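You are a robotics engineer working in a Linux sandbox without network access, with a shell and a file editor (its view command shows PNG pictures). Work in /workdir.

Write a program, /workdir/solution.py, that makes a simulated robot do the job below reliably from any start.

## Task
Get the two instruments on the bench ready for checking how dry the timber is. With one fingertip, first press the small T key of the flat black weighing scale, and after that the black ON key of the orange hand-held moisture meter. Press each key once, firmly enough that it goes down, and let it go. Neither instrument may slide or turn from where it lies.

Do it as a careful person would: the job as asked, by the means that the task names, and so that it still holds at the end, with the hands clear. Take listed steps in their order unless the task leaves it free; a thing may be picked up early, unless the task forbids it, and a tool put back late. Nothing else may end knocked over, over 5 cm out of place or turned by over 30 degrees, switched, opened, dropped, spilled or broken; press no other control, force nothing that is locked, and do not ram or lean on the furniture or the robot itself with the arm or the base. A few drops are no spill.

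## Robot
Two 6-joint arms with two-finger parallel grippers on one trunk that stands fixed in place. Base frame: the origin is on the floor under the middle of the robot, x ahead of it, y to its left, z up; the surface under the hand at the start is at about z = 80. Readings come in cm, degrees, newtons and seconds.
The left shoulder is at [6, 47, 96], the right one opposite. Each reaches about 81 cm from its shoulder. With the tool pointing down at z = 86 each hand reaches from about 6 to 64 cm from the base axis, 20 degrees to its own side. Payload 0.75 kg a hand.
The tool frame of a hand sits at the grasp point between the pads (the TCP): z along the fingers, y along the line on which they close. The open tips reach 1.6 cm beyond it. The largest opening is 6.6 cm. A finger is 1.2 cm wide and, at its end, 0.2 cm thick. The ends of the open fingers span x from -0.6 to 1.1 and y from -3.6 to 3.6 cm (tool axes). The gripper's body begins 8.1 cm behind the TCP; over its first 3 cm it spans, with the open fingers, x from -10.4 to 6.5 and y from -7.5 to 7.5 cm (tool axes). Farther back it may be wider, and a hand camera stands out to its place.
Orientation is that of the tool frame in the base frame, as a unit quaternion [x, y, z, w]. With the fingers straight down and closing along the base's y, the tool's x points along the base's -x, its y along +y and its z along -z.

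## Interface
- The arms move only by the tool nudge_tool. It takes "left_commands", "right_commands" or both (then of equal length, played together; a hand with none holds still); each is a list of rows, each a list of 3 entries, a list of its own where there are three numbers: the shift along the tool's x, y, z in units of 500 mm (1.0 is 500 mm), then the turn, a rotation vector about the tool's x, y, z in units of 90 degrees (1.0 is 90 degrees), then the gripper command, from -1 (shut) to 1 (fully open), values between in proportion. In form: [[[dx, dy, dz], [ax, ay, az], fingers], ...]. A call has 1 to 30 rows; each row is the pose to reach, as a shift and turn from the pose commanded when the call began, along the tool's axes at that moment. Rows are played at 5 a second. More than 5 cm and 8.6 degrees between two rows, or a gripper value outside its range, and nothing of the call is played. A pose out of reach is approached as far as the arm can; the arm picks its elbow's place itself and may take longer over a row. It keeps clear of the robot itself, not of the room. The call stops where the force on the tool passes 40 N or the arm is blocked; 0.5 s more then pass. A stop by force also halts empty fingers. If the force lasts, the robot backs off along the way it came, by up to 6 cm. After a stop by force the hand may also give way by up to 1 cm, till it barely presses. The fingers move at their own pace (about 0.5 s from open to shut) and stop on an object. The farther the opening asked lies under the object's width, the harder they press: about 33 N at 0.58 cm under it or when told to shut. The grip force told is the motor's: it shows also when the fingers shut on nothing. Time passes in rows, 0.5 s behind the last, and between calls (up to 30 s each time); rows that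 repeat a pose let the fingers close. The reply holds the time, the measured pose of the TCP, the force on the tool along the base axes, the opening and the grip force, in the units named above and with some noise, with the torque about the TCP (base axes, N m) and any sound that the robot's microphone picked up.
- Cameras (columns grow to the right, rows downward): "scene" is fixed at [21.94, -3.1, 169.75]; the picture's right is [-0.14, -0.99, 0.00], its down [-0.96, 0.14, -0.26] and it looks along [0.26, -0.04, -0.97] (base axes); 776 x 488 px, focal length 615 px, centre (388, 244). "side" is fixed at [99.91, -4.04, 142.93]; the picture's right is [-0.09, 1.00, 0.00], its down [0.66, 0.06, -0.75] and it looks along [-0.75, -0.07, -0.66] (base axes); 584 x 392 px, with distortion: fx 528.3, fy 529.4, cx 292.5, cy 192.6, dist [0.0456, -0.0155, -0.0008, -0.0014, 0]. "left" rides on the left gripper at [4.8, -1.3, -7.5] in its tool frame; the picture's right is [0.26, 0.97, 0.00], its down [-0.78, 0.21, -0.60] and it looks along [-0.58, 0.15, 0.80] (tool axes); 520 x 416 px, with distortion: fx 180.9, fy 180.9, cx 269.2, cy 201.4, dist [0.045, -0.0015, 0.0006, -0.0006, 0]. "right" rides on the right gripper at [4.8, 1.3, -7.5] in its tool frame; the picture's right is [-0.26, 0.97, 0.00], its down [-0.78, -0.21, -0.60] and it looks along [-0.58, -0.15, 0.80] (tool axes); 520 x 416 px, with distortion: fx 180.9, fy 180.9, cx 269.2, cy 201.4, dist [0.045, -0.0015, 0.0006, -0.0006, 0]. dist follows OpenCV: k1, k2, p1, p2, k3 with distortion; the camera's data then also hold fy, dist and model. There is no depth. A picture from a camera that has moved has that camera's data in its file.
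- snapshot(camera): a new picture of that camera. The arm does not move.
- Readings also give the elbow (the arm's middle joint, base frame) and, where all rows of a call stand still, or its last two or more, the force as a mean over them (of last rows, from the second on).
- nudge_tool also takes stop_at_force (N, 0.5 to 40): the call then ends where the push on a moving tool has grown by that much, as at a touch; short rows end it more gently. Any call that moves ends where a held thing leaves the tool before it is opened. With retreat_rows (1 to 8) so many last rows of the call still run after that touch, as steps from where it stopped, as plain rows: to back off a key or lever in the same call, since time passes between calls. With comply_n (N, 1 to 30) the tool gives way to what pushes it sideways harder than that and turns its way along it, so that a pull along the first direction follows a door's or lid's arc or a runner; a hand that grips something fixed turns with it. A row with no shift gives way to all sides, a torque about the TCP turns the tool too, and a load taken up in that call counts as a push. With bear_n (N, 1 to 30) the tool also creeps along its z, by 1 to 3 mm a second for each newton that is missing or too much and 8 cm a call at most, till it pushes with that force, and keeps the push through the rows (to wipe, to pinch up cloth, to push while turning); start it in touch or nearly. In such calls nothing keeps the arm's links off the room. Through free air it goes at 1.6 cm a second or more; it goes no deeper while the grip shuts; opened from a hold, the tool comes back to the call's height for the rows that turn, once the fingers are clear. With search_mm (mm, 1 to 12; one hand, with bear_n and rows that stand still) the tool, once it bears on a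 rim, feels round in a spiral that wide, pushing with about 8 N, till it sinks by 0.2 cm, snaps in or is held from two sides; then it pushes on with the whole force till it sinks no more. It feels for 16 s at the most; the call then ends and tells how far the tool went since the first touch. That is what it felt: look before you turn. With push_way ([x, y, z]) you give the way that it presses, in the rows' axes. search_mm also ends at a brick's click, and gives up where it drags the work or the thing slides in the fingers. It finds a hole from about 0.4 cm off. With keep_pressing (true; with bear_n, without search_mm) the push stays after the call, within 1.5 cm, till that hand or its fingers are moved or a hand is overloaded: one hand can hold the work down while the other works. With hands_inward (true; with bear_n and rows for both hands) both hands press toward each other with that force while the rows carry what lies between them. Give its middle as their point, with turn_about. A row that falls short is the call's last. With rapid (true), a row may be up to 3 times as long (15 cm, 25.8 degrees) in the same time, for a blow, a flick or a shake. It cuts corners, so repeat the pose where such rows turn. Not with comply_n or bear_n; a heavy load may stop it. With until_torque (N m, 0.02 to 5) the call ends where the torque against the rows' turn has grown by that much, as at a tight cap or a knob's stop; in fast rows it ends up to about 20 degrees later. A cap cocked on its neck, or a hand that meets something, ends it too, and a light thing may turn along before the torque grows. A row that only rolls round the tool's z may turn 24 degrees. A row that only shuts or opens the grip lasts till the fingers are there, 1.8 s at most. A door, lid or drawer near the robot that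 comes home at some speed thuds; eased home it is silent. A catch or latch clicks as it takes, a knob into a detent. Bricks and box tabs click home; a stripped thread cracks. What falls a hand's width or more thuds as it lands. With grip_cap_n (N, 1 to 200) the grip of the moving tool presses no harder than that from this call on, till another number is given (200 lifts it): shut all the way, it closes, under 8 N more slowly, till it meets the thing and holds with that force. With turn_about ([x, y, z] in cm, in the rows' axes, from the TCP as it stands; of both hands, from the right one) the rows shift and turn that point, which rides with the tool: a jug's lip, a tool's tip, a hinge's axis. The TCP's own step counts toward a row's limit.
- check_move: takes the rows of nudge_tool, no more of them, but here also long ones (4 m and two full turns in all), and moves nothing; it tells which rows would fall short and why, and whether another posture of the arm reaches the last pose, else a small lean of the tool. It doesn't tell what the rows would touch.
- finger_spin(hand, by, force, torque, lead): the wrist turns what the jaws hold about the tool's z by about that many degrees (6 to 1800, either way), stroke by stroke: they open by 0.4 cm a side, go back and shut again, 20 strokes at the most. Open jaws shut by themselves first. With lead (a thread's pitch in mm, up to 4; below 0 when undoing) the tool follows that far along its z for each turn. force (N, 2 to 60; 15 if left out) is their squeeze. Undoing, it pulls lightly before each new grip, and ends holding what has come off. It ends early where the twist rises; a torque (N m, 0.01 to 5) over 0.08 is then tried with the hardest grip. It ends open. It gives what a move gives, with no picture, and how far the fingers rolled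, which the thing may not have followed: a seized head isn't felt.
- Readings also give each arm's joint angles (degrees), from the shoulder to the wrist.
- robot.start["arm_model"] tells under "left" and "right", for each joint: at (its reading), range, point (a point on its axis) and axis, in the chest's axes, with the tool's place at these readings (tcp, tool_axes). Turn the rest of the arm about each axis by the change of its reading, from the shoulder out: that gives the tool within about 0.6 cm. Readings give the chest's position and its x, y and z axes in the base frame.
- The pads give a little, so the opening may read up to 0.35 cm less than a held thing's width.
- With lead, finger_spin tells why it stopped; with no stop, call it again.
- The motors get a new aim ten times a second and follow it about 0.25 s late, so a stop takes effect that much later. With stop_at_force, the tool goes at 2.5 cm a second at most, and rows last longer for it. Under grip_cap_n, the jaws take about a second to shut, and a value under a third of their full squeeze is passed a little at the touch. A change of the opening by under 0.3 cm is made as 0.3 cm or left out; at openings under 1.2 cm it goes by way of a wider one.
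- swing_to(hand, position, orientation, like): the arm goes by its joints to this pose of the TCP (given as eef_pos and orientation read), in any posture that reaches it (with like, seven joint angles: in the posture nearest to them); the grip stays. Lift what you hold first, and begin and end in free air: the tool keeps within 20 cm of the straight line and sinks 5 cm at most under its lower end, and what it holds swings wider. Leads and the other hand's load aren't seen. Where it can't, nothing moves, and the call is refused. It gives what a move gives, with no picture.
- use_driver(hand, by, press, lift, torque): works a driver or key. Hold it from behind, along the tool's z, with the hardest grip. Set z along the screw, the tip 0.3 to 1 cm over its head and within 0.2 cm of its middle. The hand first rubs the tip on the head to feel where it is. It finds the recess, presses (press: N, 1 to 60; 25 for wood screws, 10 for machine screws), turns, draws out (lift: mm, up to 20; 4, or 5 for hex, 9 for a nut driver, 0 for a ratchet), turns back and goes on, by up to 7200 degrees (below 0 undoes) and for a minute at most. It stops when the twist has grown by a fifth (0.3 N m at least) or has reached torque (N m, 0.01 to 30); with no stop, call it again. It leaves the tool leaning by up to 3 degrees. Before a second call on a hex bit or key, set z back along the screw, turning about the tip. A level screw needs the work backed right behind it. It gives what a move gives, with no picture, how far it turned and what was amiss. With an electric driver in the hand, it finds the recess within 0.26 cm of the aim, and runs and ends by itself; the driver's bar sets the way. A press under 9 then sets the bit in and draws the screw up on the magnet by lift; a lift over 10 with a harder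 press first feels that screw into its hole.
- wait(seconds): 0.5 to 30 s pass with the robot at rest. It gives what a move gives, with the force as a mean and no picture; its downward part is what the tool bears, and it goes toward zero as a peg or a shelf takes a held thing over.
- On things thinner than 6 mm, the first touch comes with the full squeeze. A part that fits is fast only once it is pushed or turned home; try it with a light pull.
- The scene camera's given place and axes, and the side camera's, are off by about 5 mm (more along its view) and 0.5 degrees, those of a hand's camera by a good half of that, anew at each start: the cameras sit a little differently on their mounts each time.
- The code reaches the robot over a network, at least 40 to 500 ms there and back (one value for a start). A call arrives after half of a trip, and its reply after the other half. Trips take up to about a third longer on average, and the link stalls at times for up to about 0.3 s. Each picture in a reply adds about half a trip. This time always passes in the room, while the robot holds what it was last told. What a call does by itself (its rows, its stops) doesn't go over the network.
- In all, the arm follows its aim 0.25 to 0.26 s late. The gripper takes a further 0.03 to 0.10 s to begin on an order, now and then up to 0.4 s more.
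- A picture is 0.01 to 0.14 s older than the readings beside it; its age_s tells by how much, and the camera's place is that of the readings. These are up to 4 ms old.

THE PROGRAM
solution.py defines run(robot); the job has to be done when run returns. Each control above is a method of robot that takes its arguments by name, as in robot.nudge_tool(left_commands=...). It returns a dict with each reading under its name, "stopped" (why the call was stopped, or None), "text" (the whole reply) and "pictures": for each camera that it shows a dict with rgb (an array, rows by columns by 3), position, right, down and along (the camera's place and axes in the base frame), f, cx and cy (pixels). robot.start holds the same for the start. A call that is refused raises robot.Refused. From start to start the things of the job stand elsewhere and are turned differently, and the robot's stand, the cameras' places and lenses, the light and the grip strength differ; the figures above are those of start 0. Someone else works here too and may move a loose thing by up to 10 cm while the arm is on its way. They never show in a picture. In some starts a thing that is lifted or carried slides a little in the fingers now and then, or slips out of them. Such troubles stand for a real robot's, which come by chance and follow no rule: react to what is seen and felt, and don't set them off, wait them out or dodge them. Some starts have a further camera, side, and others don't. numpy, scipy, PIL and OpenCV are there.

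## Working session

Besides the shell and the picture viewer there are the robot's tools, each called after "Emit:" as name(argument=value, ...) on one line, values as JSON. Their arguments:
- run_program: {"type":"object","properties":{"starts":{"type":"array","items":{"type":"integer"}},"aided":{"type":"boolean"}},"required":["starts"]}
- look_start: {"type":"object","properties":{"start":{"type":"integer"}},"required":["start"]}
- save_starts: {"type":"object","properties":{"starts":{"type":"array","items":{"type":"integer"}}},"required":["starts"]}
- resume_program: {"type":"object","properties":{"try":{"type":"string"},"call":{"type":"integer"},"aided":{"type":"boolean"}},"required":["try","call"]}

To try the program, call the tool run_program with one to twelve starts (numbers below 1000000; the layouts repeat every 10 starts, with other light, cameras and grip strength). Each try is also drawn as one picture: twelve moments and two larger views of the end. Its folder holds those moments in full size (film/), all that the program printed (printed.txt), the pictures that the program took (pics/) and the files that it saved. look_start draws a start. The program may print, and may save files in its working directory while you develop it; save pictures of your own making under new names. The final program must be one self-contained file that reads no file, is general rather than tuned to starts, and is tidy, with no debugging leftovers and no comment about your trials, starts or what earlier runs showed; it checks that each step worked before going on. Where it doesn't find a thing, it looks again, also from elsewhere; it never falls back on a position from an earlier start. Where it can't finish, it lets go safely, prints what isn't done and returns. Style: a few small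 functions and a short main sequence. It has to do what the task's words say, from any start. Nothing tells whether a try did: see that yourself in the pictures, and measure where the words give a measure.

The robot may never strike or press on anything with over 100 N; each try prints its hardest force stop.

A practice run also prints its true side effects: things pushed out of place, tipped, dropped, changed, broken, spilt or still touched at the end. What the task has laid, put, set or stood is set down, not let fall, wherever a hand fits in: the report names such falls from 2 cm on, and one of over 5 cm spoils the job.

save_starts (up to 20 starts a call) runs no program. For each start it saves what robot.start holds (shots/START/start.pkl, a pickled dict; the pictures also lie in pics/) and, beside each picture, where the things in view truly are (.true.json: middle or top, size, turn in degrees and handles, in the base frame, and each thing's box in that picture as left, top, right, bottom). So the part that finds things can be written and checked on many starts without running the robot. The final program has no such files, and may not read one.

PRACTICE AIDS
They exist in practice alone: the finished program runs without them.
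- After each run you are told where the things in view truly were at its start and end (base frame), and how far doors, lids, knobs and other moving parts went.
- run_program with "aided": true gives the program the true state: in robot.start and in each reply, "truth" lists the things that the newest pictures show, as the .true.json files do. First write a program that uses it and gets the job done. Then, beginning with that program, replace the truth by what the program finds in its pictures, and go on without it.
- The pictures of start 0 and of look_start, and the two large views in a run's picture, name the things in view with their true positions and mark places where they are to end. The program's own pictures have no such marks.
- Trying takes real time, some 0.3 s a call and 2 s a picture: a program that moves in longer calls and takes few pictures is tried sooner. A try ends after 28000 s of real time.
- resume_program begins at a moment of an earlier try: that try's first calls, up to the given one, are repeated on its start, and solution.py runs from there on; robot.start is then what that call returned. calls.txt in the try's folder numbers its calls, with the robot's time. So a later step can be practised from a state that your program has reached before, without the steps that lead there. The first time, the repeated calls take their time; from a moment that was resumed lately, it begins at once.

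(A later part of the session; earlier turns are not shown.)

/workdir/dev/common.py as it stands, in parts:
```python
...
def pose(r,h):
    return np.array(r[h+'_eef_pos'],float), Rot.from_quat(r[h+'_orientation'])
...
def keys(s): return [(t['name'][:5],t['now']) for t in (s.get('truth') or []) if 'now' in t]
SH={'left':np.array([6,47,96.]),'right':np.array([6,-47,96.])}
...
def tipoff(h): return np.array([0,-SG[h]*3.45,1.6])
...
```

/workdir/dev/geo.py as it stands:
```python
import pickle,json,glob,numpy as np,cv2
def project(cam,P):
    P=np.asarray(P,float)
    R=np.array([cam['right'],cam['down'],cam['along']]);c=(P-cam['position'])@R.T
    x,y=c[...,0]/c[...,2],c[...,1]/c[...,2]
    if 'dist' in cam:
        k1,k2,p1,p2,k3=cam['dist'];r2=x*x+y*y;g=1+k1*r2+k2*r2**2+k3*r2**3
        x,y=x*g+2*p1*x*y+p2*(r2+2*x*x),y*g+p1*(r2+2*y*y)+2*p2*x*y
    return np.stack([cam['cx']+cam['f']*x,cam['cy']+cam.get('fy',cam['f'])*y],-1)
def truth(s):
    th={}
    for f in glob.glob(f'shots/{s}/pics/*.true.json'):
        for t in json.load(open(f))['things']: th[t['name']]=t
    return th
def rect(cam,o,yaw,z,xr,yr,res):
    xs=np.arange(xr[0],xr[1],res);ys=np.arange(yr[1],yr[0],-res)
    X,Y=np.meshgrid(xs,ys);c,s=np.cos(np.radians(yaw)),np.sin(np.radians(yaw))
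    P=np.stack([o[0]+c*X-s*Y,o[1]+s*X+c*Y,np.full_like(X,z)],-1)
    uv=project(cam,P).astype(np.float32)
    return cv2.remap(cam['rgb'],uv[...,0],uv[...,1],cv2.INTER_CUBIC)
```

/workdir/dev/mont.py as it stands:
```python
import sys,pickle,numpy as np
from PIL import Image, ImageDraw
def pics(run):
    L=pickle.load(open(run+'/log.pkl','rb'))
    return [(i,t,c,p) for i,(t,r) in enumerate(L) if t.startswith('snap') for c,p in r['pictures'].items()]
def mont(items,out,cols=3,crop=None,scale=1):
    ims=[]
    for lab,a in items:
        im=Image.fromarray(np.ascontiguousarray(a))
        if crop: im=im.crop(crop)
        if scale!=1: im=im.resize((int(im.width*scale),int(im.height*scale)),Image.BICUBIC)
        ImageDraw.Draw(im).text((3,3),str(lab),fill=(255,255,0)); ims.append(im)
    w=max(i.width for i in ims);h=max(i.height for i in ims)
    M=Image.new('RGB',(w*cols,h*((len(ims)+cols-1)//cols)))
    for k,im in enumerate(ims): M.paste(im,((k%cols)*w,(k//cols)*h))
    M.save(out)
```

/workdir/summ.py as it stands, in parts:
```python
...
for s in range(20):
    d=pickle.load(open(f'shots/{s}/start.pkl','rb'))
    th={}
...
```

Emit:
run_program(starts=[0,14,29], aided=true)

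```text
start 0: the program ran to its end; ended at 71 s after 70 calls; force stops 0; side effects: none; picture: runs/005_start0/film.png
truly, at the start (base frame, cm): kitchen scale tare button middle [56.5, -23.6, 81.9], slid to -0.0 (shut 0.0, open 0.2); meter power button middle [46.0, 8.2, 82.3], slid to -0.0 (shut 0.0, open 0.2); kitchen scale middle [51.0, -15.0, 80.9], turned 0.0 degrees; moisture meter middle [44.0, 4.6, 81.1], turned -119.0 degrees; paint brush middle [56.5, -34.0, 80.7], turned -88.0 degrees; medium sanding block middle [67.9, 10.0, 81.3], turned -5.0 degrees; coarse sanding block middle [67.5, 18.5, 81.3], turned -3.0 degrees; wax tin lid middle [64.0, -38.0, 83.2], turned -90.0 degrees; wax tin middle [64.0, -38.0, 81.7], turned -90.0 degrees; fine sanding block middle [68.3, 1.5, 81.3], turned -1.0 degrees; oak bowl middle [73.0, -22.0, 82.9], turned -90.0 degrees
truly, at the end (base frame, cm): kitchen scale tare button middle [56.5, -23.6, 81.9], slid to -0.0 (shut 0.0, open 0.2); meter power button middle [46.1, 8.3, 82.3], slid to -0.0 (shut 0.0, open 0.2); kitchen scale middle [51.0, -15.0, 80.9], turned 0.0 degrees; moisture meter middle [44.1, 4.7, 81.1], turned -119.0 degrees; paint brush middle [56.5, -34.0, 80.7], turned -88.0 degrees; wax tin lid middle [64.0, -38.0, 83.2], turned -90.0 degrees; parting tool middle [58.2, 67.0, 81.7], turned 89.0 degrees; wax tin middle [64.0, -38.0, 81.7], turned -90.0 degrees; bowl gouge middle [65.8, 54.0, 81.7], turned 91.0 degrees
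truly, parts that move: kitchen scale tare button slides from 0 (shut) to 2 (open) mm: -0 at the start, -0 to 2 on the way, -0 at the end; meter power button slides from 0 (shut) to 2 (open) mm: -0 at the start, -0 to 1.5 on the way, -0 at the end

start 14: the program ran to its end; ended at 90 s after 67 calls; force stops 0; side effects: none; picture: runs/005_start14/film.png
truly, at the start (base frame, cm): kitchen scale tare button middle [40.2, -10.8, 81.9], slid to -0.0 (shut 0.0, open 0.2); meter power button middle [42.0, 19.8, 82.3], slid to -0.0 (shut 0.0, open 0.2); kitchen scale middle [32.1, -17.1, 80.9], turned 95.0 degrees; moisture meter middle [42.4, 15.6, 81.1], turned -85.0 degrees; coarse sanding block middle [62.5, 18.5, 81.3], turned -3.0 degrees; medium sanding block middle [62.9, 10.0, 81.3], turned -5.0 degrees; fine sanding block middle [63.3, 1.5, 81.3], turned -1.0 degrees; paint brush middle [51.5, -34.0, 80.7], turned -88.0 degrees
truly, at the end (base frame, cm): kitchen scale tare button middle [40.2, -10.8, 81.9], slid to -0.0 (shut 0.0, open 0.2); meter power button middle [42.0, 19.8, 82.3], slid to -0.0 (shut 0.0, open 0.2); kitchen scale middle [32.1, -17.1, 80.9], turned 95.0 degrees; moisture meter middle [42.3, 15.7, 81.1], turned -85.0 degrees; paint brush middle [51.5, -34.0, 80.7], turned -88.0 degrees; wax tin lid middle [59.0, -38.0, 83.2], turned -90.0 degrees; wax tin middle [59.0, -38.0, 81.7], turned -90.0 degrees; parting tool middle [53.2, 67.0, 81.7], turned 89.0 degrees; bowl gouge middle [60.8, 54.0, 81.7], turned 91.0 degrees
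truly, parts that move: kitchen scale tare button slides from 0 (shut) to 2 (open) mm: -0 at the start, -0 to 2 on the way, -0 at the end; meter power button slides from 0 (shut) to 2 (open) mm: -0 at the start, -0 to 1.5 on the way, -0 at the end; tailstock lock lever turns from 0 (shut) to 80 (open) degrees: -0 at the start, -0 to -0 on the way, -0 at the end

start 29: the program ran to its end; ended at 67 s after 63 calls; force stops 0; side effects: none; picture: runs/005_start29/film.png
truly, at the start (base frame, cm): kitchen scale tare button middle [51.5, -23.6, 81.9], slid to -0.0 (shut 0.0, open 0.2); meter power button middle [38.3, 11.6, 82.3], slid to -0.0 (shut 0.0, open 0.2); kitchen scale middle [46.0, -15.0, 80.9], turned 0.0 degrees; moisture meter middle [34.3, 10.6, 81.1], turned -165.0 degrees; paint brush middle [51.5, -34.0, 80.7], turned -88.0 degrees; wax tin lid middle [59.0, -38.0, 83.2], turned -90.0 degrees; medium sanding block middle [62.9, 10.0, 81.3], turned -5.0 degrees; wax tin middle [59.0, -38.0, 81.7], turned -90.0 degrees; fine sanding block middle [63.3, 1.5, 81.3], turned -1.0 degrees; coarse sanding block middle [62.5, 18.5, 81.3], turned -3.0 degrees; oak bowl middle [68.0, -22.0, 82.9], turned -90.0 degrees; felt wax block middle [70.0, -37.5, 81.1]; wax stick middle [71.5, 18.0, 81.0], turned -82.0 degrees; felt buffer middle [73.5, 6.0, 82.4], turned -90.0 degrees
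truly, at the end (base frame, cm): kitchen scale tare button middle [51.5, -23.6, 81.9], slid to -0.0 (shut 0.0, open 0.2); meter power button middle [38.3, 11.7, 82.3], slid to -0.0 (shut 0.0, open 0.2); kitchen scale middle [46.0, -15.0, 80.9], turned 0.0 degrees; moisture meter middle [34.3, 10.6, 81.1], turned -165.0 degrees; paint brush middle [51.5, -34.0, 80.7], turned -88.0 degrees; wax tin lid middle [59.0, -38.0, 83.2], turned -90.0 degrees; parting tool middle [53.2, 67.0, 81.7], turned 89.0 degrees; wax tin middle [59.0, -38.0, 81.7], turned -90.0 degrees; bowl gouge middle [60.8, 54.0, 81.7], turned 91.0 degrees
truly, parts that move: kitchen scale tare button slides from 0 (shut) to 2 (open) mm: -0 at the start, -0 to 2 on the way, -0 at the end; meter power button slides from 0 (shut) to 2 (open) mm: -0 at the start, -0 to 1.5 on the way, -0 at the end
```

```bash
cd /workdir; for d in runs/005_*; do echo $d; sed 's/  */ /g' $d/steps.txt | awk '/tare/{p=0} /power/{p=1} p'; done; sed 's/  */ /g' runs/005_start14/steps.txt | head -20
```

```text
runs/005_start0
right meter power button [46. 8.2 82.4] 41
 standoff tip [ 0.49 -0.19 2.96] F [ 5.9 -0.9 4.7] (-0.0, [46.0, 8.2]) [53.2, 46.8, 39.0]
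 near tip [ 0.16 -0.28 1.08] F [ 4.3 -0.7 5.1] (-0.0, [46.0, 8.2]) [54.7, 47.2, 38.6]
 step0 tip [-0.02 -0.18 0.45] F [-11.4 0. 2.7] (-0.0, [46.0, 8.2]) [55.0, 47.5, 38.6]
 step1 tip [-0.08 -0.2 0.24] F [-14. -0.4 2.8] (-0.0, [46.0, 8.2]) [55.2, 47.5, 38.6]
 step2 tip [-0.03 -0.24 0.2 ] F [-4.7 -0.6 3.9] (-0.0, [46.0, 8.2]) [55.2, 47.5, 38.4]
 step3 tip [-0.13 -0.25 -0.25] F [-19.5 -0.5 2.2] (-0.0, [46.0, 8.2]) [55.6, 47.5, 38.5]
 step4 tip [-0.06 -0.25 -0.28] F [-0.1 -0.8 4.2] (-0.0, [46.0, 8.2]) [55.7, 47.6, 38.2]
 step5 tip [-0.19 -0.24 -0.54] F [-14.7 -0. 3.8] (0.0, [46.0, 8.2]) [55.9, 47.3, 38.6]
 step6 tip [-0.13 -0.23 -0.55] F [-3.9 -0.3 5.8] (0.02, [46.0, 8.2]) [56.0, 47.4, 38.4]
 step7 tip [-0.14 -0.22 -0.69] F [-22.1 -0.3 4. ] (0.14, [46.0, 8.2]) [56.4, 46.7, 39.0]
 step8 tip [-0.14 -0.22 -0.7 ] F [-19.3 -0.7 5.9] (0.15, [46.0, 8.2]) [56.4, 46.7, 39.0]
 step9 tip [-0.05 -0.22 -0.7 ] F [ 4.7 -0.6 8.7] (0.15, [46.1, 8.3]) [56.4, 46.8, 38.5]
 step10 tip [ 0.01 -0.22 -0.74] F [-16.9 -0.2 7.1] (0.15, [46.1, 8.3]) [56.4, 46.9, 38.3]
 step11 tip [ 0.02 -0.22 -0.73] F [ 3.8 -0.6 10.2] (0.15, [46.1, 8.3]) [56.4, 47.0, 38.2]
 step12 tip [ 0.01 -0.23 -0.73] F [-19.2 0.1 9.4] (0.15, [46.1, 8.3]) [56.6, 46.6, 38.6]
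 step13 tip [ 0.04 -0.22 -0.72] F [-1.5 -0. 12.5] (0.15, [46.1, 8.4]) [56.6, 46.6, 38.5]
 back0 tip [ 0.05 -0.22 -0.71] F [-1.6 0.1 8.3] (0.15, [46.1, 8.4]) [56.7, 46.3, 38.9]
 back1 tip [ 0.05 -0.21 -0.72] F [15.3 -0.5 5.5] (0.15, [46.1, 8.4]) [56.7, 46.3, 38.8]
 back2 tip [ 0.04 -0.21 -0.73] F [11.3 0.2 1.9] (0.15, [46.1, 8.4]) [56.7, 46.2, 38.9]
 back3 tip [ 0.02 -0.2 -0.72] F [11.3 0.1 -3.6] (0.15, [46.1, 8.3]) [56.7, 46.2, 39.0]
 back4 tip [ 0.02 -0.19 -0.53] F [29.4 -0.6 -3.8] (-0.0, [46.1, 8.3]) [56.5, 46.3, 39.0]
 clear tip [ 0.45 -0.16 2.13] F [22.3 0.2 -4.9] (-0.0, [46.1, 8.3]) [54.2, 46.2, 39.3]
runs/005_start14
left meter power button [42. 19.8 82.4] 15
 standoff tip [ 0.73 -0. 2.85] F [3.3 0.8 5. ] (-0.0, [42.0, 19.8]) [23.1, 95.3, 46.8]
 near tip [ 0.25 -0. 0.95] F [2.2 0.1 5.2] (-0.0, [42.0, 19.8]) [25.5, 95.3, 46.6]
 step0 tip [ 0.18 -0. 0.68] F [-2.3 0.4 3.7] (-0.0, [42.0, 19.8]) [25.8, 95.3, 46.6]
 step1 tip [0.1 0. 0.38] F [-3.4 0.2 3.4] (-0.0, [42.0, 19.8]) [26.2, 95.3, 46.6]
 step2 tip [-0.02 -0. 0.09] F [-7.8 -0. 2.4] (-0.0, [42.0, 19.8]) [26.6, 95.3, 46.7]
 step3 tip [-0.1 0.01 -0.01] F [-6. 0.4 4.5] (-0.0, [42.0, 19.8]) [26.7, 95.4, 46.8]
 step4 tip [-0.09 0.01 -0.08] F [-3.8 -0.2 7.4] (0.08, [42.0, 19.8]) [26.8, 95.4, 46.7]
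 step5 tip [-0.08 0. -0.15] F [-0.6 0.2 8.6] (0.13, [42.0, 19.8]) [26.9, 95.4, 46.7]
 step6 tip [-0.08 0.02 -0.18] F [-9.1 -0.2 10.5] (0.15, [42.0, 19.8]) [26.9, 95.4, 46.6]
 step7 tip [-0.08 0.01 -0.2 ] F [-5.5 -0.1 14.3] (0.15, [42.0, 19.8]) [27.0, 95.2, 46.8]
 back0 tip [-0.09 0.01 -0.15] F [-7.9 -0.2 4.3] (0.13, [42.0, 19.8]) [27.0, 95.1, 47.0]
 back1 tip [-0.08 0.01 -0.18] F [12.4 -0.1 0.8] (0.15, [42.0, 19.8]) [26.9, 95.3, 46.7]
 back2 tip [-0.11 -0. 0.04] F [ 7.2 -0.1 -7.5] (-0.0, [42.0, 19.8]) [26.6, 95.3, 47.0]
 back3 tip [ 0.19 -0.04 1.09] F [ 7.3 -0.6 -7.9] (-0.0, [42.0, 19.8]) [25.3, 95.3, 47.0]
 back4 tip [0.38 0.01 2.05] F [ 4.8 0.3 -8.1] (-0.0, [42.0, 19.8]) [24.1, 95.3, 47.1]
 clear tip [1.1 0.04 5.15] F [ 8.2 1.1 -6.8] (-0.0, [42.0, 19.8]) [20.2, 95.3, 47.0]
runs/005_start29
right meter power button [38.3 11.6 82.4] 37
 standoff tip [ 0.54 -0.03 2.68] F [-23.3 -0. -0.1] (-0.0, [38.3, 11.6]) [53.4, 45.7, 44.1]
 near tip [ 0.09 -0.06 0.53] F [-27.1 -0.4 0.6] (-0.0, [38.3, 11.6]) [55.3, 45.4, 44.5]
 step0 tip [ 0.05 -0.05 0.25] F [-25.8 -0.8 1.3] (-0.0, [38.3, 11.6]) [55.6, 45.3, 44.5]
 step1 tip [ 0.12 -0.08 0.17] F [10.9 -0.4 4.6] (-0.0, [38.3, 11.6]) [55.6, 45.6, 44.0]
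 step2 tip [-0.06 -0.09 -0.2 ] F [-31.4 -0.6 0.2] (-0.0, [38.3, 11.6]) [55.9, 45.3, 44.6]
 step3 tip [-0.03 -0.1 -0.18] F [-3.7 -0.9 4.2] (-0.0, [38.3, 11.6]) [55.9, 45.3, 44.5]
 step4 tip [ 0.05 -0.1 -0.25] F [10.7 -0.8 6.8] (0.03, [38.3, 11.6]) [55.9, 45.6, 44.0]
 step5 tip [ 0.05 -0.1 -0.3 ] F [-1.3 -0.7 6. ] (0.07, [38.3, 11.6]) [55.9, 45.7, 43.8]
 step6 tip [ 0.03 -0.09 -0.35] F [-13.2 -0.8 4.4] (0.12, [38.3, 11.6]) [55.9, 45.8, 43.8]
 step7 tip [ 0.04 -0.09 -0.35] F [-8.9 -0.8 6.2] (0.13, [38.3, 11.6]) [55.9, 45.8, 43.8]
 step8 tip [ 0.03 -0.1 -0.39] F [-24.2 -0.8 6.6] (0.15, [38.3, 11.6]) [56.3, 45.1, 44.4]
 step9 tip [ 0.04 -0.09 -0.39] F [-1.3 -0.8 10.1] (0.15, [38.3, 11.6]) [56.3, 45.1, 44.4]
 back0 tip [ 0.04 -0.09 -0.39] F [ 1. -0.4 6.9] (0.15, [38.3, 11.6]) [56.3, 45.1, 44.4]
 back1 tip [ 0.1 -0.09 -0.42] F [13.9 -0.2 4.1] (0.15, [38.3, 11.7]) [56.3, 45.2, 44.1]
 back2 tip [ 0.1 -0.08 -0.42] F [10.1 -0.5 -0.8] (0.15, [38.3, 11.7]) [56.3, 45.2, 44.2]
 back3 tip [ 0.08 -0.09 -0.22] F [26. -0.7 -3. ] (-0.0, [38.3, 11.7]) [56.1, 45.2, 44.2]
 back4 tip [ 0.1 -0.01 0.19] F [19. -0. -6.5] (-0.0, [38.3, 11.7]) [55.6, 45.3, 44.3]
 clear tip [ 0.61 -0.04 3.47] F [36.6 -0.7 -1.7] (-0.0, [38.3, 11.7]) [52.6, 45.8, 44.2]
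left kitchen scale tare button [ 40.2 -10.8 82.1] 38
 standoff tip [0.48 0.07 2.56] F [-12.3 -0.9 -1.1] (-0.0, [40.2, -10.8]) [53.6, 46.2, 42.6]
 near tip [0.34 0.11 1.69] F [-3.6 -0.5 4. ] (-0.0, [40.2, -10.8]) [54.3, 46.2, 42.6]
 step0 tip [0.37 0.11 1.42] F [-0.4 -0.2 4.8] (-0.0, [40.2, -10.8]) [54.6, 46.2, 42.3]
 step1 tip [0.33 0.13 1.17] F [-1.6 -0.7 4.5] (-0.0, [40.2, -10.8]) [54.8, 46.3, 42.2]
 step2 tip [0.28 0.06 0.96] F [-8.8 -0.6 2.8] (-0.0, [40.2, -10.8]) [55.0, 46.3, 42.3]
 step3 tip [0.27 0.11 0.74] F [ 0.1 -0.3 5. ] (-0.0, [40.2, -10.8]) [55.2, 46.3, 42.2]
 step4 tip [0.2 0.1 0.54] F [ 4.6 -0.1 5.5] (-0.0, [40.2, -10.8]) [55.2, 46.6, 41.9]
 step5 tip [0.15 0.02 0.24] F [-4.1 -0.6 3.7] (-0.0, [40.2, -10.8]) [55.4, 46.6, 41.9]
 step6 tip [-0.01 0.1 -0.06] F [-20.2 0. 3.4] (0.01, [40.2, -10.8]) [55.7, 46.4, 42.5]
 step7 tip [ 0.03 0.1 -0.11] F [-7.9 -0. 6.1] (0.08, [40.2, -10.8]) [55.8, 46.4, 42.3]
 step8 tip [ 0.02 0.1 -0.26] F [-26.1 0.1 4.8] (0.2, [40.2, -10.8]) [56.1, 46.2, 42.4]
 step9 tip [ 0.06 0.1 -0.27] F [-15.5 0.1 6.8] (0.2, [40.2, -10.8]) [56.2, 46.1, 42.4]
 step10 tip [ 0.06 0.1 -0.27] F [-21.8 0.2 7.9] (0.2, [40.2, -10.8]) [56.2, 46.1, 42.4]
 step11 tip [ 0.07 0.1 -0.27] F [-8. -0.3 10.5] (0.2, [40.2, -10.8]) [56.2, 46.0, 42.4]
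 step12 tip [ 0.13 0.11 -0.29] F [-14.8 0.2 11. ] (0.2, [40.2, -10.8]) [56.2, 46.0, 42.3]
 back0 tip [ 0.14 0.13 -0.27] F [-6.9 -0.2 6.2] (0.2, [40.2, -10.8]) [56.4, 45.5, 42.8]
 back1 tip [ 0.12 0.11 -0.24] F [ 2.2 -0.4 2.8] (0.17, [40.2, -10.8]) [56.4, 45.4, 42.9]
 back2 tip [ 0.15 0.12 -0.28] F [23.7 0.1 1.9] (0.2, [40.2, -10.8]) [56.4, 45.6, 42.7]
 back3 tip [ 0.15 0.12 -0.21] F [19.5 0.3 -3.1] (0.14, [40.2, -10.8]) [56.3, 45.6, 42.7]
```

```bash
cd /workdir; python3 - <<'E'
import pickle,numpy as np,sys
sys.path.insert(0,'dev')
from common import *
for s,h in ((0,'right'),(14,'left')):
    L=pickle.load(open(f'runs/005_start{s}/log.pkl','rb'))
    print(s,[k for k in L[-8][1] if k.startswith(h)])
    for i,(t,r) in enumerate(L):
        if t not in('near','step','back'): continue
        p,R=pose(r,h);d=p+R.apply(tipoff(h))-SH[h];rad=np.hypot(*d[:2]);v=np.array([-d[1],d[0],0])/rad
        F=np.array(r[h+'_wrist_force']);T=np.array(r[h+'_torque'])*100
        M=lambda c:-(np.cross(p-c,F)+T)@v
        w=p-R.apply([0,0,20])
        if s==0 and i<36: continue
        if s==14 and i<36: continue
        print(t,'%.2f'%(d[2]+96),'Fs %.1f Ms %.2f Me %.2f Mw %.2f'%(M(SH[h])/rad,M(SH[h])/100,M(np.array(r[h+'_elbow']))/100,M(w)/100),[k[1] for k in keys(r)][:2],[r[h+'_joint angles'][i] for i in (1,3,5)])
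E
```

```text
0 ['right_eef_pos', 'right_orientation', 'right_wrist_force', 'right_mean force', 'right_torque', 'right_grip_width', 'right_gripper_force', 'right_joint angles', 'right_elbow', "right joints allow a turn about the tool's z of"]
near 83.48 Fs 5.1 Ms 3.48 Me 2.68 Mw 0.96 [-0.0, -0.0] [54.7, 47.2, 38.6]
step 82.85 Fs -0.5 Ms -0.31 Me -3.09 Mw -2.38 [-0.0, -0.0] [55.0, 47.5, 38.6]
step 82.64 Fs 1.2 Ms 0.83 Me -1.84 Mw -1.91 [-0.0, -0.0] [55.2, 47.5, 38.6]
step 82.60 Fs 2.9 Ms 1.98 Me 0.45 Mw -0.10 [-0.0, -0.0] [55.2, 47.5, 38.4]
step 82.15 Fs 0.6 Ms 0.40 Me -2.88 Mw -2.56 [-0.0, -0.0] [55.6, 47.5, 38.5]
step 82.12 Fs 2.4 Ms 1.65 Me 0.17 Mw -0.48 [-0.0, -0.0] [55.7, 47.6, 38.2]
step 81.86 Fs 1.7 Ms 1.13 Me -0.80 Mw -1.14 [-0.0, 0.0] [55.9, 47.3, 38.6]
step 81.85 Fs 4.8 Ms 3.26 Me 1.10 Mw -0.33 [-0.0, 0.02] [56.0, 47.4, 38.4]
step 81.71 Fs -0.1 Ms -0.05 Me -4.03 Mw -3.32 [-0.0, 0.14] [56.4, 46.7, 39.0]
step 81.70 Fs 3.1 Ms 2.12 Me -1.99 Mw -2.57 [-0.0, 0.15] [56.4, 46.7, 39.0]
step 81.70 Fs 8.2 Ms 5.62 Me 3.85 Mw 1.22 [-0.0, 0.15] [56.4, 46.8, 38.5]
step 81.66 Fs 3.4 Ms 2.32 Me -2.19 Mw -2.50 [-0.0, 0.15] [56.4, 46.9, 38.3]
step 81.67 Fs 11.3 Ms 7.70 Me 5.38 Mw 1.84 [-0.0, 0.15] [56.4, 47.0, 38.2]
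step 81.67 Fs 6.7 Ms 4.56 Me -0.75 Mw -2.08 [-0.0, 0.15] [56.6, 46.6, 38.6]
step 81.68 Fs 10.6 Ms 7.26 Me 3.65 Mw 0.50 [-0.0, 0.15] [56.6, 46.6, 38.5]
back 81.69 Fs 10.5 Ms 7.18 Me 4.81 Mw 1.52 [-0.0, 0.15] [56.7, 46.3, 38.9]
back 81.68 Fs 7.8 Ms 5.34 Me 5.66 Mw 3.00 [-0.0, 0.15] [56.7, 46.3, 38.8]
back 81.67 Fs 4.8 Ms 3.27 Me 3.94 Mw 2.13 [-0.0, 0.15] [56.7, 46.2, 38.9]
back 81.68 Fs -2.2 Ms -1.49 Me 0.56 Mw 1.15 [-0.0, 0.15] [56.7, 46.2, 39.0]
back 81.87 Fs 0.1 Ms 0.05 Me 4.78 Mw 3.94 [-0.0, -0.0] [56.5, 46.3, 39.0]
back 84.53 Fs -2.9 Ms -1.97 Me 2.22 Mw 2.46 [-0.0, -0.0] [54.2, 46.2, 39.3]
14 ['left_eef_pos', 'left_orientation', 'left_wrist_force', 'left_mean force', 'left_torque', 'left_grip_width', 'left_gripper_force', 'left_joint angles', 'left_elbow', "left joints allow a turn about the tool's z of"]
near 83.35 Fs 6.1 Ms 2.78 Me 2.20 Mw 0.45 [-0.0, -0.0] [25.5, 95.3, 46.6]
step 83.08 Fs 4.2 Ms 1.90 Me 0.40 Mw -0.29 [-0.0, -0.0] [25.8, 95.3, 46.6]
step 82.78 Fs 2.9 Ms 1.30 Me -0.33 Mw -0.52 [-0.0, -0.0] [26.2, 95.3, 46.6]
step 82.49 Fs 0.8 Ms 0.36 Me -1.84 Mw -1.16 [-0.0, -0.0] [26.6, 95.3, 46.7]
step 82.39 Fs 1.3 Ms 0.60 Me -2.93 Mw -1.90 [-0.0, -0.0] [26.7, 95.4, 46.8]
step 82.32 Fs 6.3 Ms 2.82 Me 0.33 Mw -1.01 [-0.0, 0.08] [26.8, 95.4, 46.7]
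step 82.25 Fs 9.0 Ms 4.07 Me 2.54 Mw 0.03 [-0.0, 0.13] [26.9, 95.4, 46.7]
step 82.22 Fs 9.3 Ms 4.17 Me -0.35 Mw -1.74 [-0.0, 0.15] [26.9, 95.4, 46.6]
step 82.20 Fs 13.1 Ms 5.92 Me 2.29 Mw -0.80 [-0.0, 0.15] [27.0, 95.2, 46.8]
back 82.25 Fs 4.1 Ms 1.83 Me 0.06 Mw -0.86 [-0.0, 0.13] [27.0, 95.1, 47.0]
back 82.22 Fs 3.3 Ms 1.49 Me 4.64 Mw 2.36 [-0.0, 0.15] [26.9, 95.3, 46.7]
back 82.44 Fs -6.2 Ms -2.77 Me 0.37 Mw 1.37 [-0.0, -0.0] [26.6, 95.3, 47.0]
back 83.49 Fs -6.5 Ms -2.94 Me 0.08 Mw 1.22 [-0.0, -0.0] [25.3, 95.3, 47.0]
back 84.45 Fs -7.5 Ms -3.43 Me -1.03 Mw 0.63 [-0.0, -0.0] [24.1, 95.3, 47.1]
back 87.55 Fs -5.4 Ms -2.52 Me 0.71 Mw 1.49 [-0.0, -0.0] [20.2, 95.3, 47.0]
```

```bash
cd /workdir; python3 - <<'E'
import sys; sys.path.insert(0,'dev')
from mont import *
items=[]
for run,h in (('runs/005_start0','right'),('runs/005_start14','left')):
    L=pickle.load(open(run+'/log.pkl','rb'))
    ims=[p['rgb'] for t,r in L for c,p in r.get('pictures',{}).items() if c==h]
    m=np.percentile(ims,85,axis=0)
    g=(255*(m/255)**0.5).astype(np.uint8)
    items.append((h,g))
from PIL import Image
M=Image.new('RGB',(1600,1216))
for i,(h,g) in enumerate(items):
    im=Image.fromarray(g)
    M.paste(im.crop((170,130,370,210)).resize((1600,640),Image.BICUBIC).resize((1000,400)),(0,i*400))
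    M.paste(im,(1020,i*416))
M.crop((0,0,1540,832)).save('m.png')
E
```

```text
(no output)
```

View /workdir/m.png

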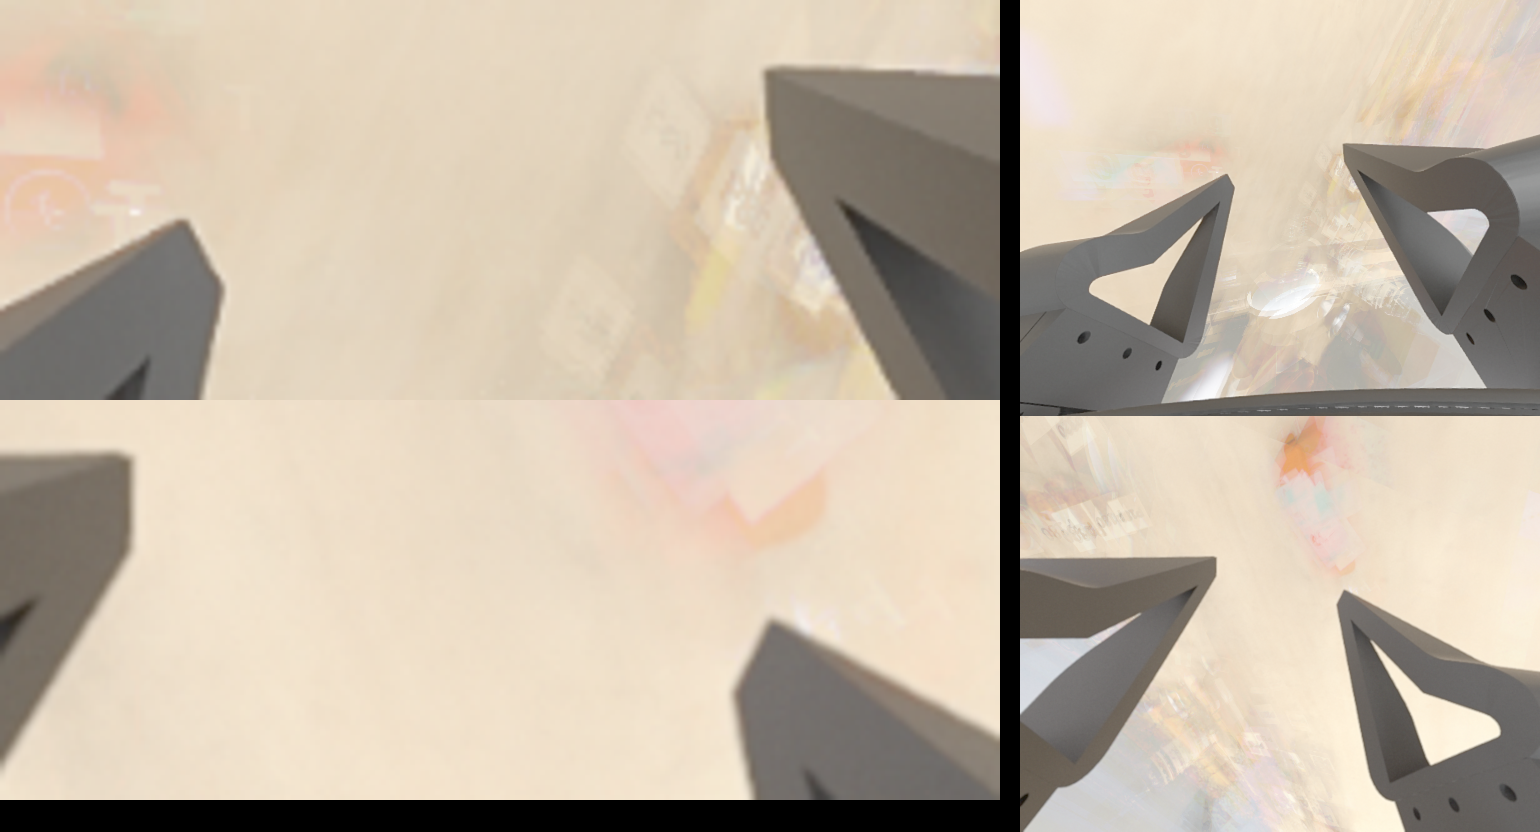

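```bash
cd /workdir; cat > dev/fcal.py <<'E'
import sys; sys.path.insert(0,'dev')
from geo import *
from scipy.spatial.transform import Rotation as Rot
from scipy.optimize import least_squares
np.set_printoptions(precision=3,suppress=True,linewidth=150)
def toolcam(r,h,pic):
    p=np.array(r[h+'_eef_pos']);R=Rot.from_quat(r[h+'_orientation']).inv()
    c=dict(pic);c['position']=R.apply(pic['position']-p)
    for k in('right','down','along'):c[k]=R.apply(pic[k])
    return c
def edges(m,sy):
    x0,a,b,c,d,t=m
    A=np.array([x0+.6,3.3+t,1.6]);B=np.array([x0+.6,3.3,1.6]);C=np.array([x0-.6,3.3,1.6])
    segs=[(A+2.0*np.array([a,b,-1]),A,14),(B,C,8),(C,C+2.0*np.array([c,d,-1]),14)]
    P=[];T=[]
    for s,e,n in segs:
        k=np.linspace(.15,.85,n)[:,None];P.append(s+(e-s)*k);T.append(np.tile((e-s)/np.linalg.norm(e-s),(n,1)))
    P=np.vstack(P)*[1,sy,1];T=np.vstack(T)*[1,sy,1]*sy
    return P,T
def model(m): 
    a,b=edges(m,1),edges(m,-1);return np.vstack([a[0],b[0]]),np.vstack([a[1],b[1]])
def trace(cam,P,T,reach):
    uv=project(cam,P);t=project(cam,P+.01*T)-uv;t/=np.linalg.norm(t,axis=1,keepdims=True);n=np.stack([-t[:,1],t[:,0]],1)
    s=np.arange(-reach-1,reach+1.1,.25);g=(uv[:,None]+s[None,:,None]*n[:,None]).astype(np.float32)
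    v=cv2.remap(cv2.GaussianBlur(cam['rgb'].astype(np.float32).mean(2),(0,0),.7),g[...,0],g[...,1],cv2.INTER_CUBIC)
    c=(v[:,8:]-v[:,:-8])/(v[:,8:]+v[:,:-8]+100);k=c.argmax(1)
    c2=(v[:,8:]-v[:,:-8]);c2=np.where(abs(np.arange(c.shape[1])-k[:,None])<=4,c2,0);k=c2.argmax(1)
    return uv+n*s[4:-4][k][:,None],n,c2.max(1)>35
cams=[]
for s in range(20):
    d=pickle.load(open(f'shots/{s}/start.pkl','rb'))
    for h in('left','right'): cams.append(toolcam(d,h,d['pictures'][h]))
print(cams[0]['position'],cams[1]['position'],cams[2]['position'],cams[1]['right'],cams[1]['down'],cams[1]['along'])
m=np.array([0,.3,.25,-.1,0,.2]);off=np.zeros((40,3))
for reach in (9,6,4,3,2):
    P,T=model(m);obs=[trace(c,P-o,T,reach) for c,o in zip(cams,off)]
    def res(x):
        mm=np.r_[x[:4],0,x[4]];P,_=model(mm);o=x[5:].reshape(-1,3)
        return np.concatenate([(((project(c,P-oo)-q)*n).sum(1)*ok) for c,oo,(q,n,ok) in zip(cams,o,obs)]+[o.ravel()/.5])
    sol=least_squares(res,np.r_[m[:4],m[5],off.ravel()],loss='cauchy',f_scale=reach/4,max_nfev=15)
    m=np.r_[sol.x[:4],0,sol.x[4]];off=sol.x[5:].reshape(-1,3)
    r=sol.fun[:-120].reshape(40,-1);ok=np.array([o[2] for o in obs])
    print(reach,m,'med',np.median(abs(r[ok])),'inl',(abs(r[ok])<1).mean(),ok.mean())
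print('left',off[0::2].mean(0),off[0::2].std(0),'right',off[1::2].mean(0),off[1::2].std(0),abs(off).max(0))
print(np.round([np.median(r[0::2][:,j][ok[0::2][:,j]]) for j in range(72)],1))
print(np.round([np.median(r[1::2][:,j][ok[1::2][:,j]]) for j in range(72)],1))
print(((abs(r)<1)&ok).sum(1))
E
python3 dev/fcal.py
```

```text
[ 4.846 -1.276 -7.335] [ 4.854  1.281 -7.392] [ 4.812 -1.266 -7.374] [-0.258  0.966  0.001] [-0.775 -0.206 -0.597] [-0.577 -0.155  0.802]
9 [ 0.295  0.105  0.79  -0.16   0.    -0.187] med 0.3318227601760558 inl 0.8773006134969326 0.7357638888888889
6 [ 0.375  0.058  0.922 -0.17   0.    -0.481] med 0.22867318845818868 inl 0.9407507914970602 0.7677083333333333
4 [ 0.391  0.032  1.029 -0.174  0.    -0.529] med 0.2223358681449517 inl 0.9533239038189534 0.7364583333333333
3 [ 0.389  0.055  0.951 -0.175  0.    -0.538] med 0.23309208043871607 inl 0.9483657034580767 0.7329861111111111
2 [ 0.393  0.037  1.031 -0.18   0.    -0.569] med 0.22128597543953177 inl 0.9490384615384615 0.7222222222222222
left [ 0.044  0.061 -0.298] [0.234 0.272 0.434] right [-0.057 -0.055 -0.042] [0.208 0.17  0.279] [0.577 0.569 1.51 ]
[-0.  -0.   0.   0.   0.  -0.   0.   0.   0.1  0.2  0.2  0.2  0.5  nan  0.3  0.2  0.1  0.1  0.   0.1  0.1  0.1  0.2 -0.  -0.   0.   0.  -0.  -0.
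  0.  -0.  -0.  -0.2 -0.2 -0.2 -0.2  0.3  0.4  0.3  0.1  0.   0.  -0.2 -0.3 -0.4 -0.5 -0.5 -0.3  0.4  nan -0.1 -0.5 -0.5 -0.5 -0.4 -0.5 -0.5 -0.5
 -0.3 -0.3 -0.1 -0.1 -0.   0.1  0.2  0.3  0.4  0.4  0.5  0.5  0.6  0.7]
[ 0.4  0.3  0.2  0.1  0.  -0.2 -0.2 -0.3 -0.5 -0.5 -0.5 -0.5 -0.4  0.7 -0.3 -0.5 -0.5 -0.3 -0.5 -0.5 -0.5 -0.5 -0.3 -0.2 -0.1 -0.2  0.   0.   0.
  0.1  0.2  0.2  0.3  0.3  0.3  0.4 -0.2 -0.2 -0.  -0.  -0.  -0.  -0.  -0.   0.   0.1  0.2  0.2  0.4  nan  0.2 -0.  -0.  -0.  -0.   0.  -0.   0.
  0.2  0.2  0.2  0.  -0.  -0.   0.   0.   0.  -0.  -0.2 -0.2 -0.2 -0.5]
[59 38 39  6 68 58 59 36 32 57 50 34 54 43 63 40 69 51 69 44 58 40 46 12 60 68 49 38 70 36 66 44 69 34 63 43 65 50 66 28]
numpy/_core/fromnumeric.py:3860: RuntimeWarning: Mean of empty slice.
  return _methods._mean(a, axis=axis, dtype=dtype,
numpy/_core/_methods.py:144: RuntimeWarning: invalid value encountered in scalar divide
  ret = ret.dtype.type(ret / rcount)
```

```bash
cd /workdir; cat > dev/fcal2.py <<'E'
exec(open('dev/fcal.py').read().split("print(cams[0]")[0])
poly={('right','A'):[(177,189.5),(207,174),(214.5,188),(210,210)],('right','B'):[(345,200),(324.5,161),(323,143.5),(358,145)],
      ('left','B'):[(161,141.2),(196,141),(196,160),(175,193)],('left','A'):[(321,210),(317,188.5),(324.5,174),(355,190)]}
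res={k:[] for k in poly}
for i,c in enumerate(cams):
    h=('left','right')[i%2];g=cv2.GaussianBlur(c['rgb'].astype(np.float32).mean(2),(0,0),.7)
    S=lambda q:cv2.remap(g,q[...,0].astype(np.float32),q[...,1].astype(np.float32),cv2.INTER_CUBIC)
    for f in 'AB':
        V=np.array(poly[h,f],float);k=np.linspace(.2,.8,10)[:,None]
        P=np.vstack([V[j]+(V[j+1]-V[j])*k for j in range(3)]);t=np.repeat(np.diff(V,axis=0),10,0);t/=np.linalg.norm(t,axis=1,keepdims=True);n=np.stack([t[:,1],-t[:,0]],1)
        sh=np.array([(a,b) for a in range(-20,21) for b in range(-16,17)],float)
        sc=np.clip(S(P+sh[:,None]+1.5*n)-S(P+sh[:,None]-1.5*n),-60,60).mean(1);P=P+sh[sc.argmax()]
        s=np.arange(-4,4.1,.1);v=S(P[:,None]+s[None,:,None]*n[:,None]);d=v[:,16:]-v[:,:-16];Q=P+n*s[8:-8][d.argmax(1)][:,None]
        if d.max(1).min()<25: continue
        L=[cv2.fitLine(Q[10*j:10*j+10].astype(np.float32),cv2.DIST_HUBER,0,.01,.01).ravel() for j in range(3)]
        def X(a,b):
            s=np.linalg.solve(np.array([a[:2],-b[:2]]).T,b[2:]-a[2:]);return a[2:]+s[0]*a[:2]
        c1,c2=X(L[0],L[1]),X(L[1],L[2]);sg=lambda l,tt:l[:2]*np.sign(l[:2]@tt)
        res[h,f].append(np.r_[c1-20*sg(L[0],t[0]),c1,c2,c2+20*sg(L[2],t[-1])])
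def ray(c,uv):
    K=np.array([[c['f'],0,c['cx']],[0,c['fy'],c['cy']],[0,0,1]]);x=cv2.undistortPoints(np.array([[uv]],float),K,c['dist']).ravel()
    return x[0]*c['right']+x[1]*c['down']+c['along']
for (h,f),v in res.items():
    v=np.array(v);print(h,f,len(v),v.mean(0).round(1),v.std(0).round(1))
    c=cams[h=='right'];y=3.3*(1 if (h=='left')==(f=='A') else -1)
    for uv in v.mean(0).reshape(4,2):
        d=ray(c,uv);print('    ',c['position']+d*(y-c['position'][1])/d[1],' z=1.6:',c['position']+d*(1.6-c['position'][2])/d[2])
print(np.std([c['position'] for c in cams[::2]],0),np.mean([c['position'] for c in cams[::2]],0))
E
python3 dev/fcal2.py
```

```text
right A 13 [190.8 185.5 208.4 176.1 216.2 190.8 212.2 210.4] [4.5 2.7 4.4 2.4 4.  2.3 4.2 2.3]
     [ 1.551 -3.3   -0.314]  z=1.6: [ 0.657 -4.538  1.6  ]
     [ 0.954 -3.3    1.629]  z=1.6: [ 0.966 -3.285  1.6  ]
     [-0.063 -3.3    1.619]  z=1.6: [-0.052 -3.29   1.6  ]
     [-0.372 -3.3    0.158]  z=1.6: [-1.37  -4.175  1.6  ]
right B 3 [338.4 179.  328.9 161.4 328.1 143.1 348.1 144. ] [2.2 3.4 2.1 3.3 2.5 3.8 2.5 4.4]
     [-0.072  3.3    0.06 ]  z=1.6: [-1.09   3.717  1.6  ]
     [0.066 3.3   1.717]  z=1.6: [0.128 3.274 1.6  ]
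     [1.112 3.3   1.618]  z=1.6: [1.12  3.296 1.6  ]
     [ 2.097  3.3   -1.257]  z=1.6: [0.813 4.24  1.6  ]
left B 11 [188.4 147.9 208.4 146.5 207.2 165.1 197.7 182.7] [6.2 4.2 6.2 3.7 5.7 3.1 6.2 3.2]
     [ 2.036 -3.3   -1.418]  z=1.6: [ 0.603 -4.332  1.6  ]
     [ 1.093 -3.3    1.242]  z=1.6: [ 0.936 -3.385  1.6  ]
     [ 0.107 -3.3    1.221]  z=1.6: [-0.103 -3.39   1.6  ]
     [-0.034 -3.3   -0.294]  z=1.6: [-1.347 -3.845  1.6  ]
left A 20 [323.4 210.1 319.6 190.5 327.2 176.2 344.9 185.6] [4.7 2.1 4.4 2.1 4.6 2.2 4.8 2.5]
     [-0.632  3.3    0.518]  z=1.6: [-1.387  3.931  1.6  ]
     [-0.319  3.3    2.055]  z=1.6: [-0.069  3.078  1.6  ]
     [0.728 3.3   2.03 ]  z=1.6: [0.917 3.09  1.6  ]
     [ 1.387  3.3   -0.043]  z=1.6: [0.607 4.331 1.6  ]
[0.019 0.013 0.022] [ 4.812 -1.262 -7.337]
```

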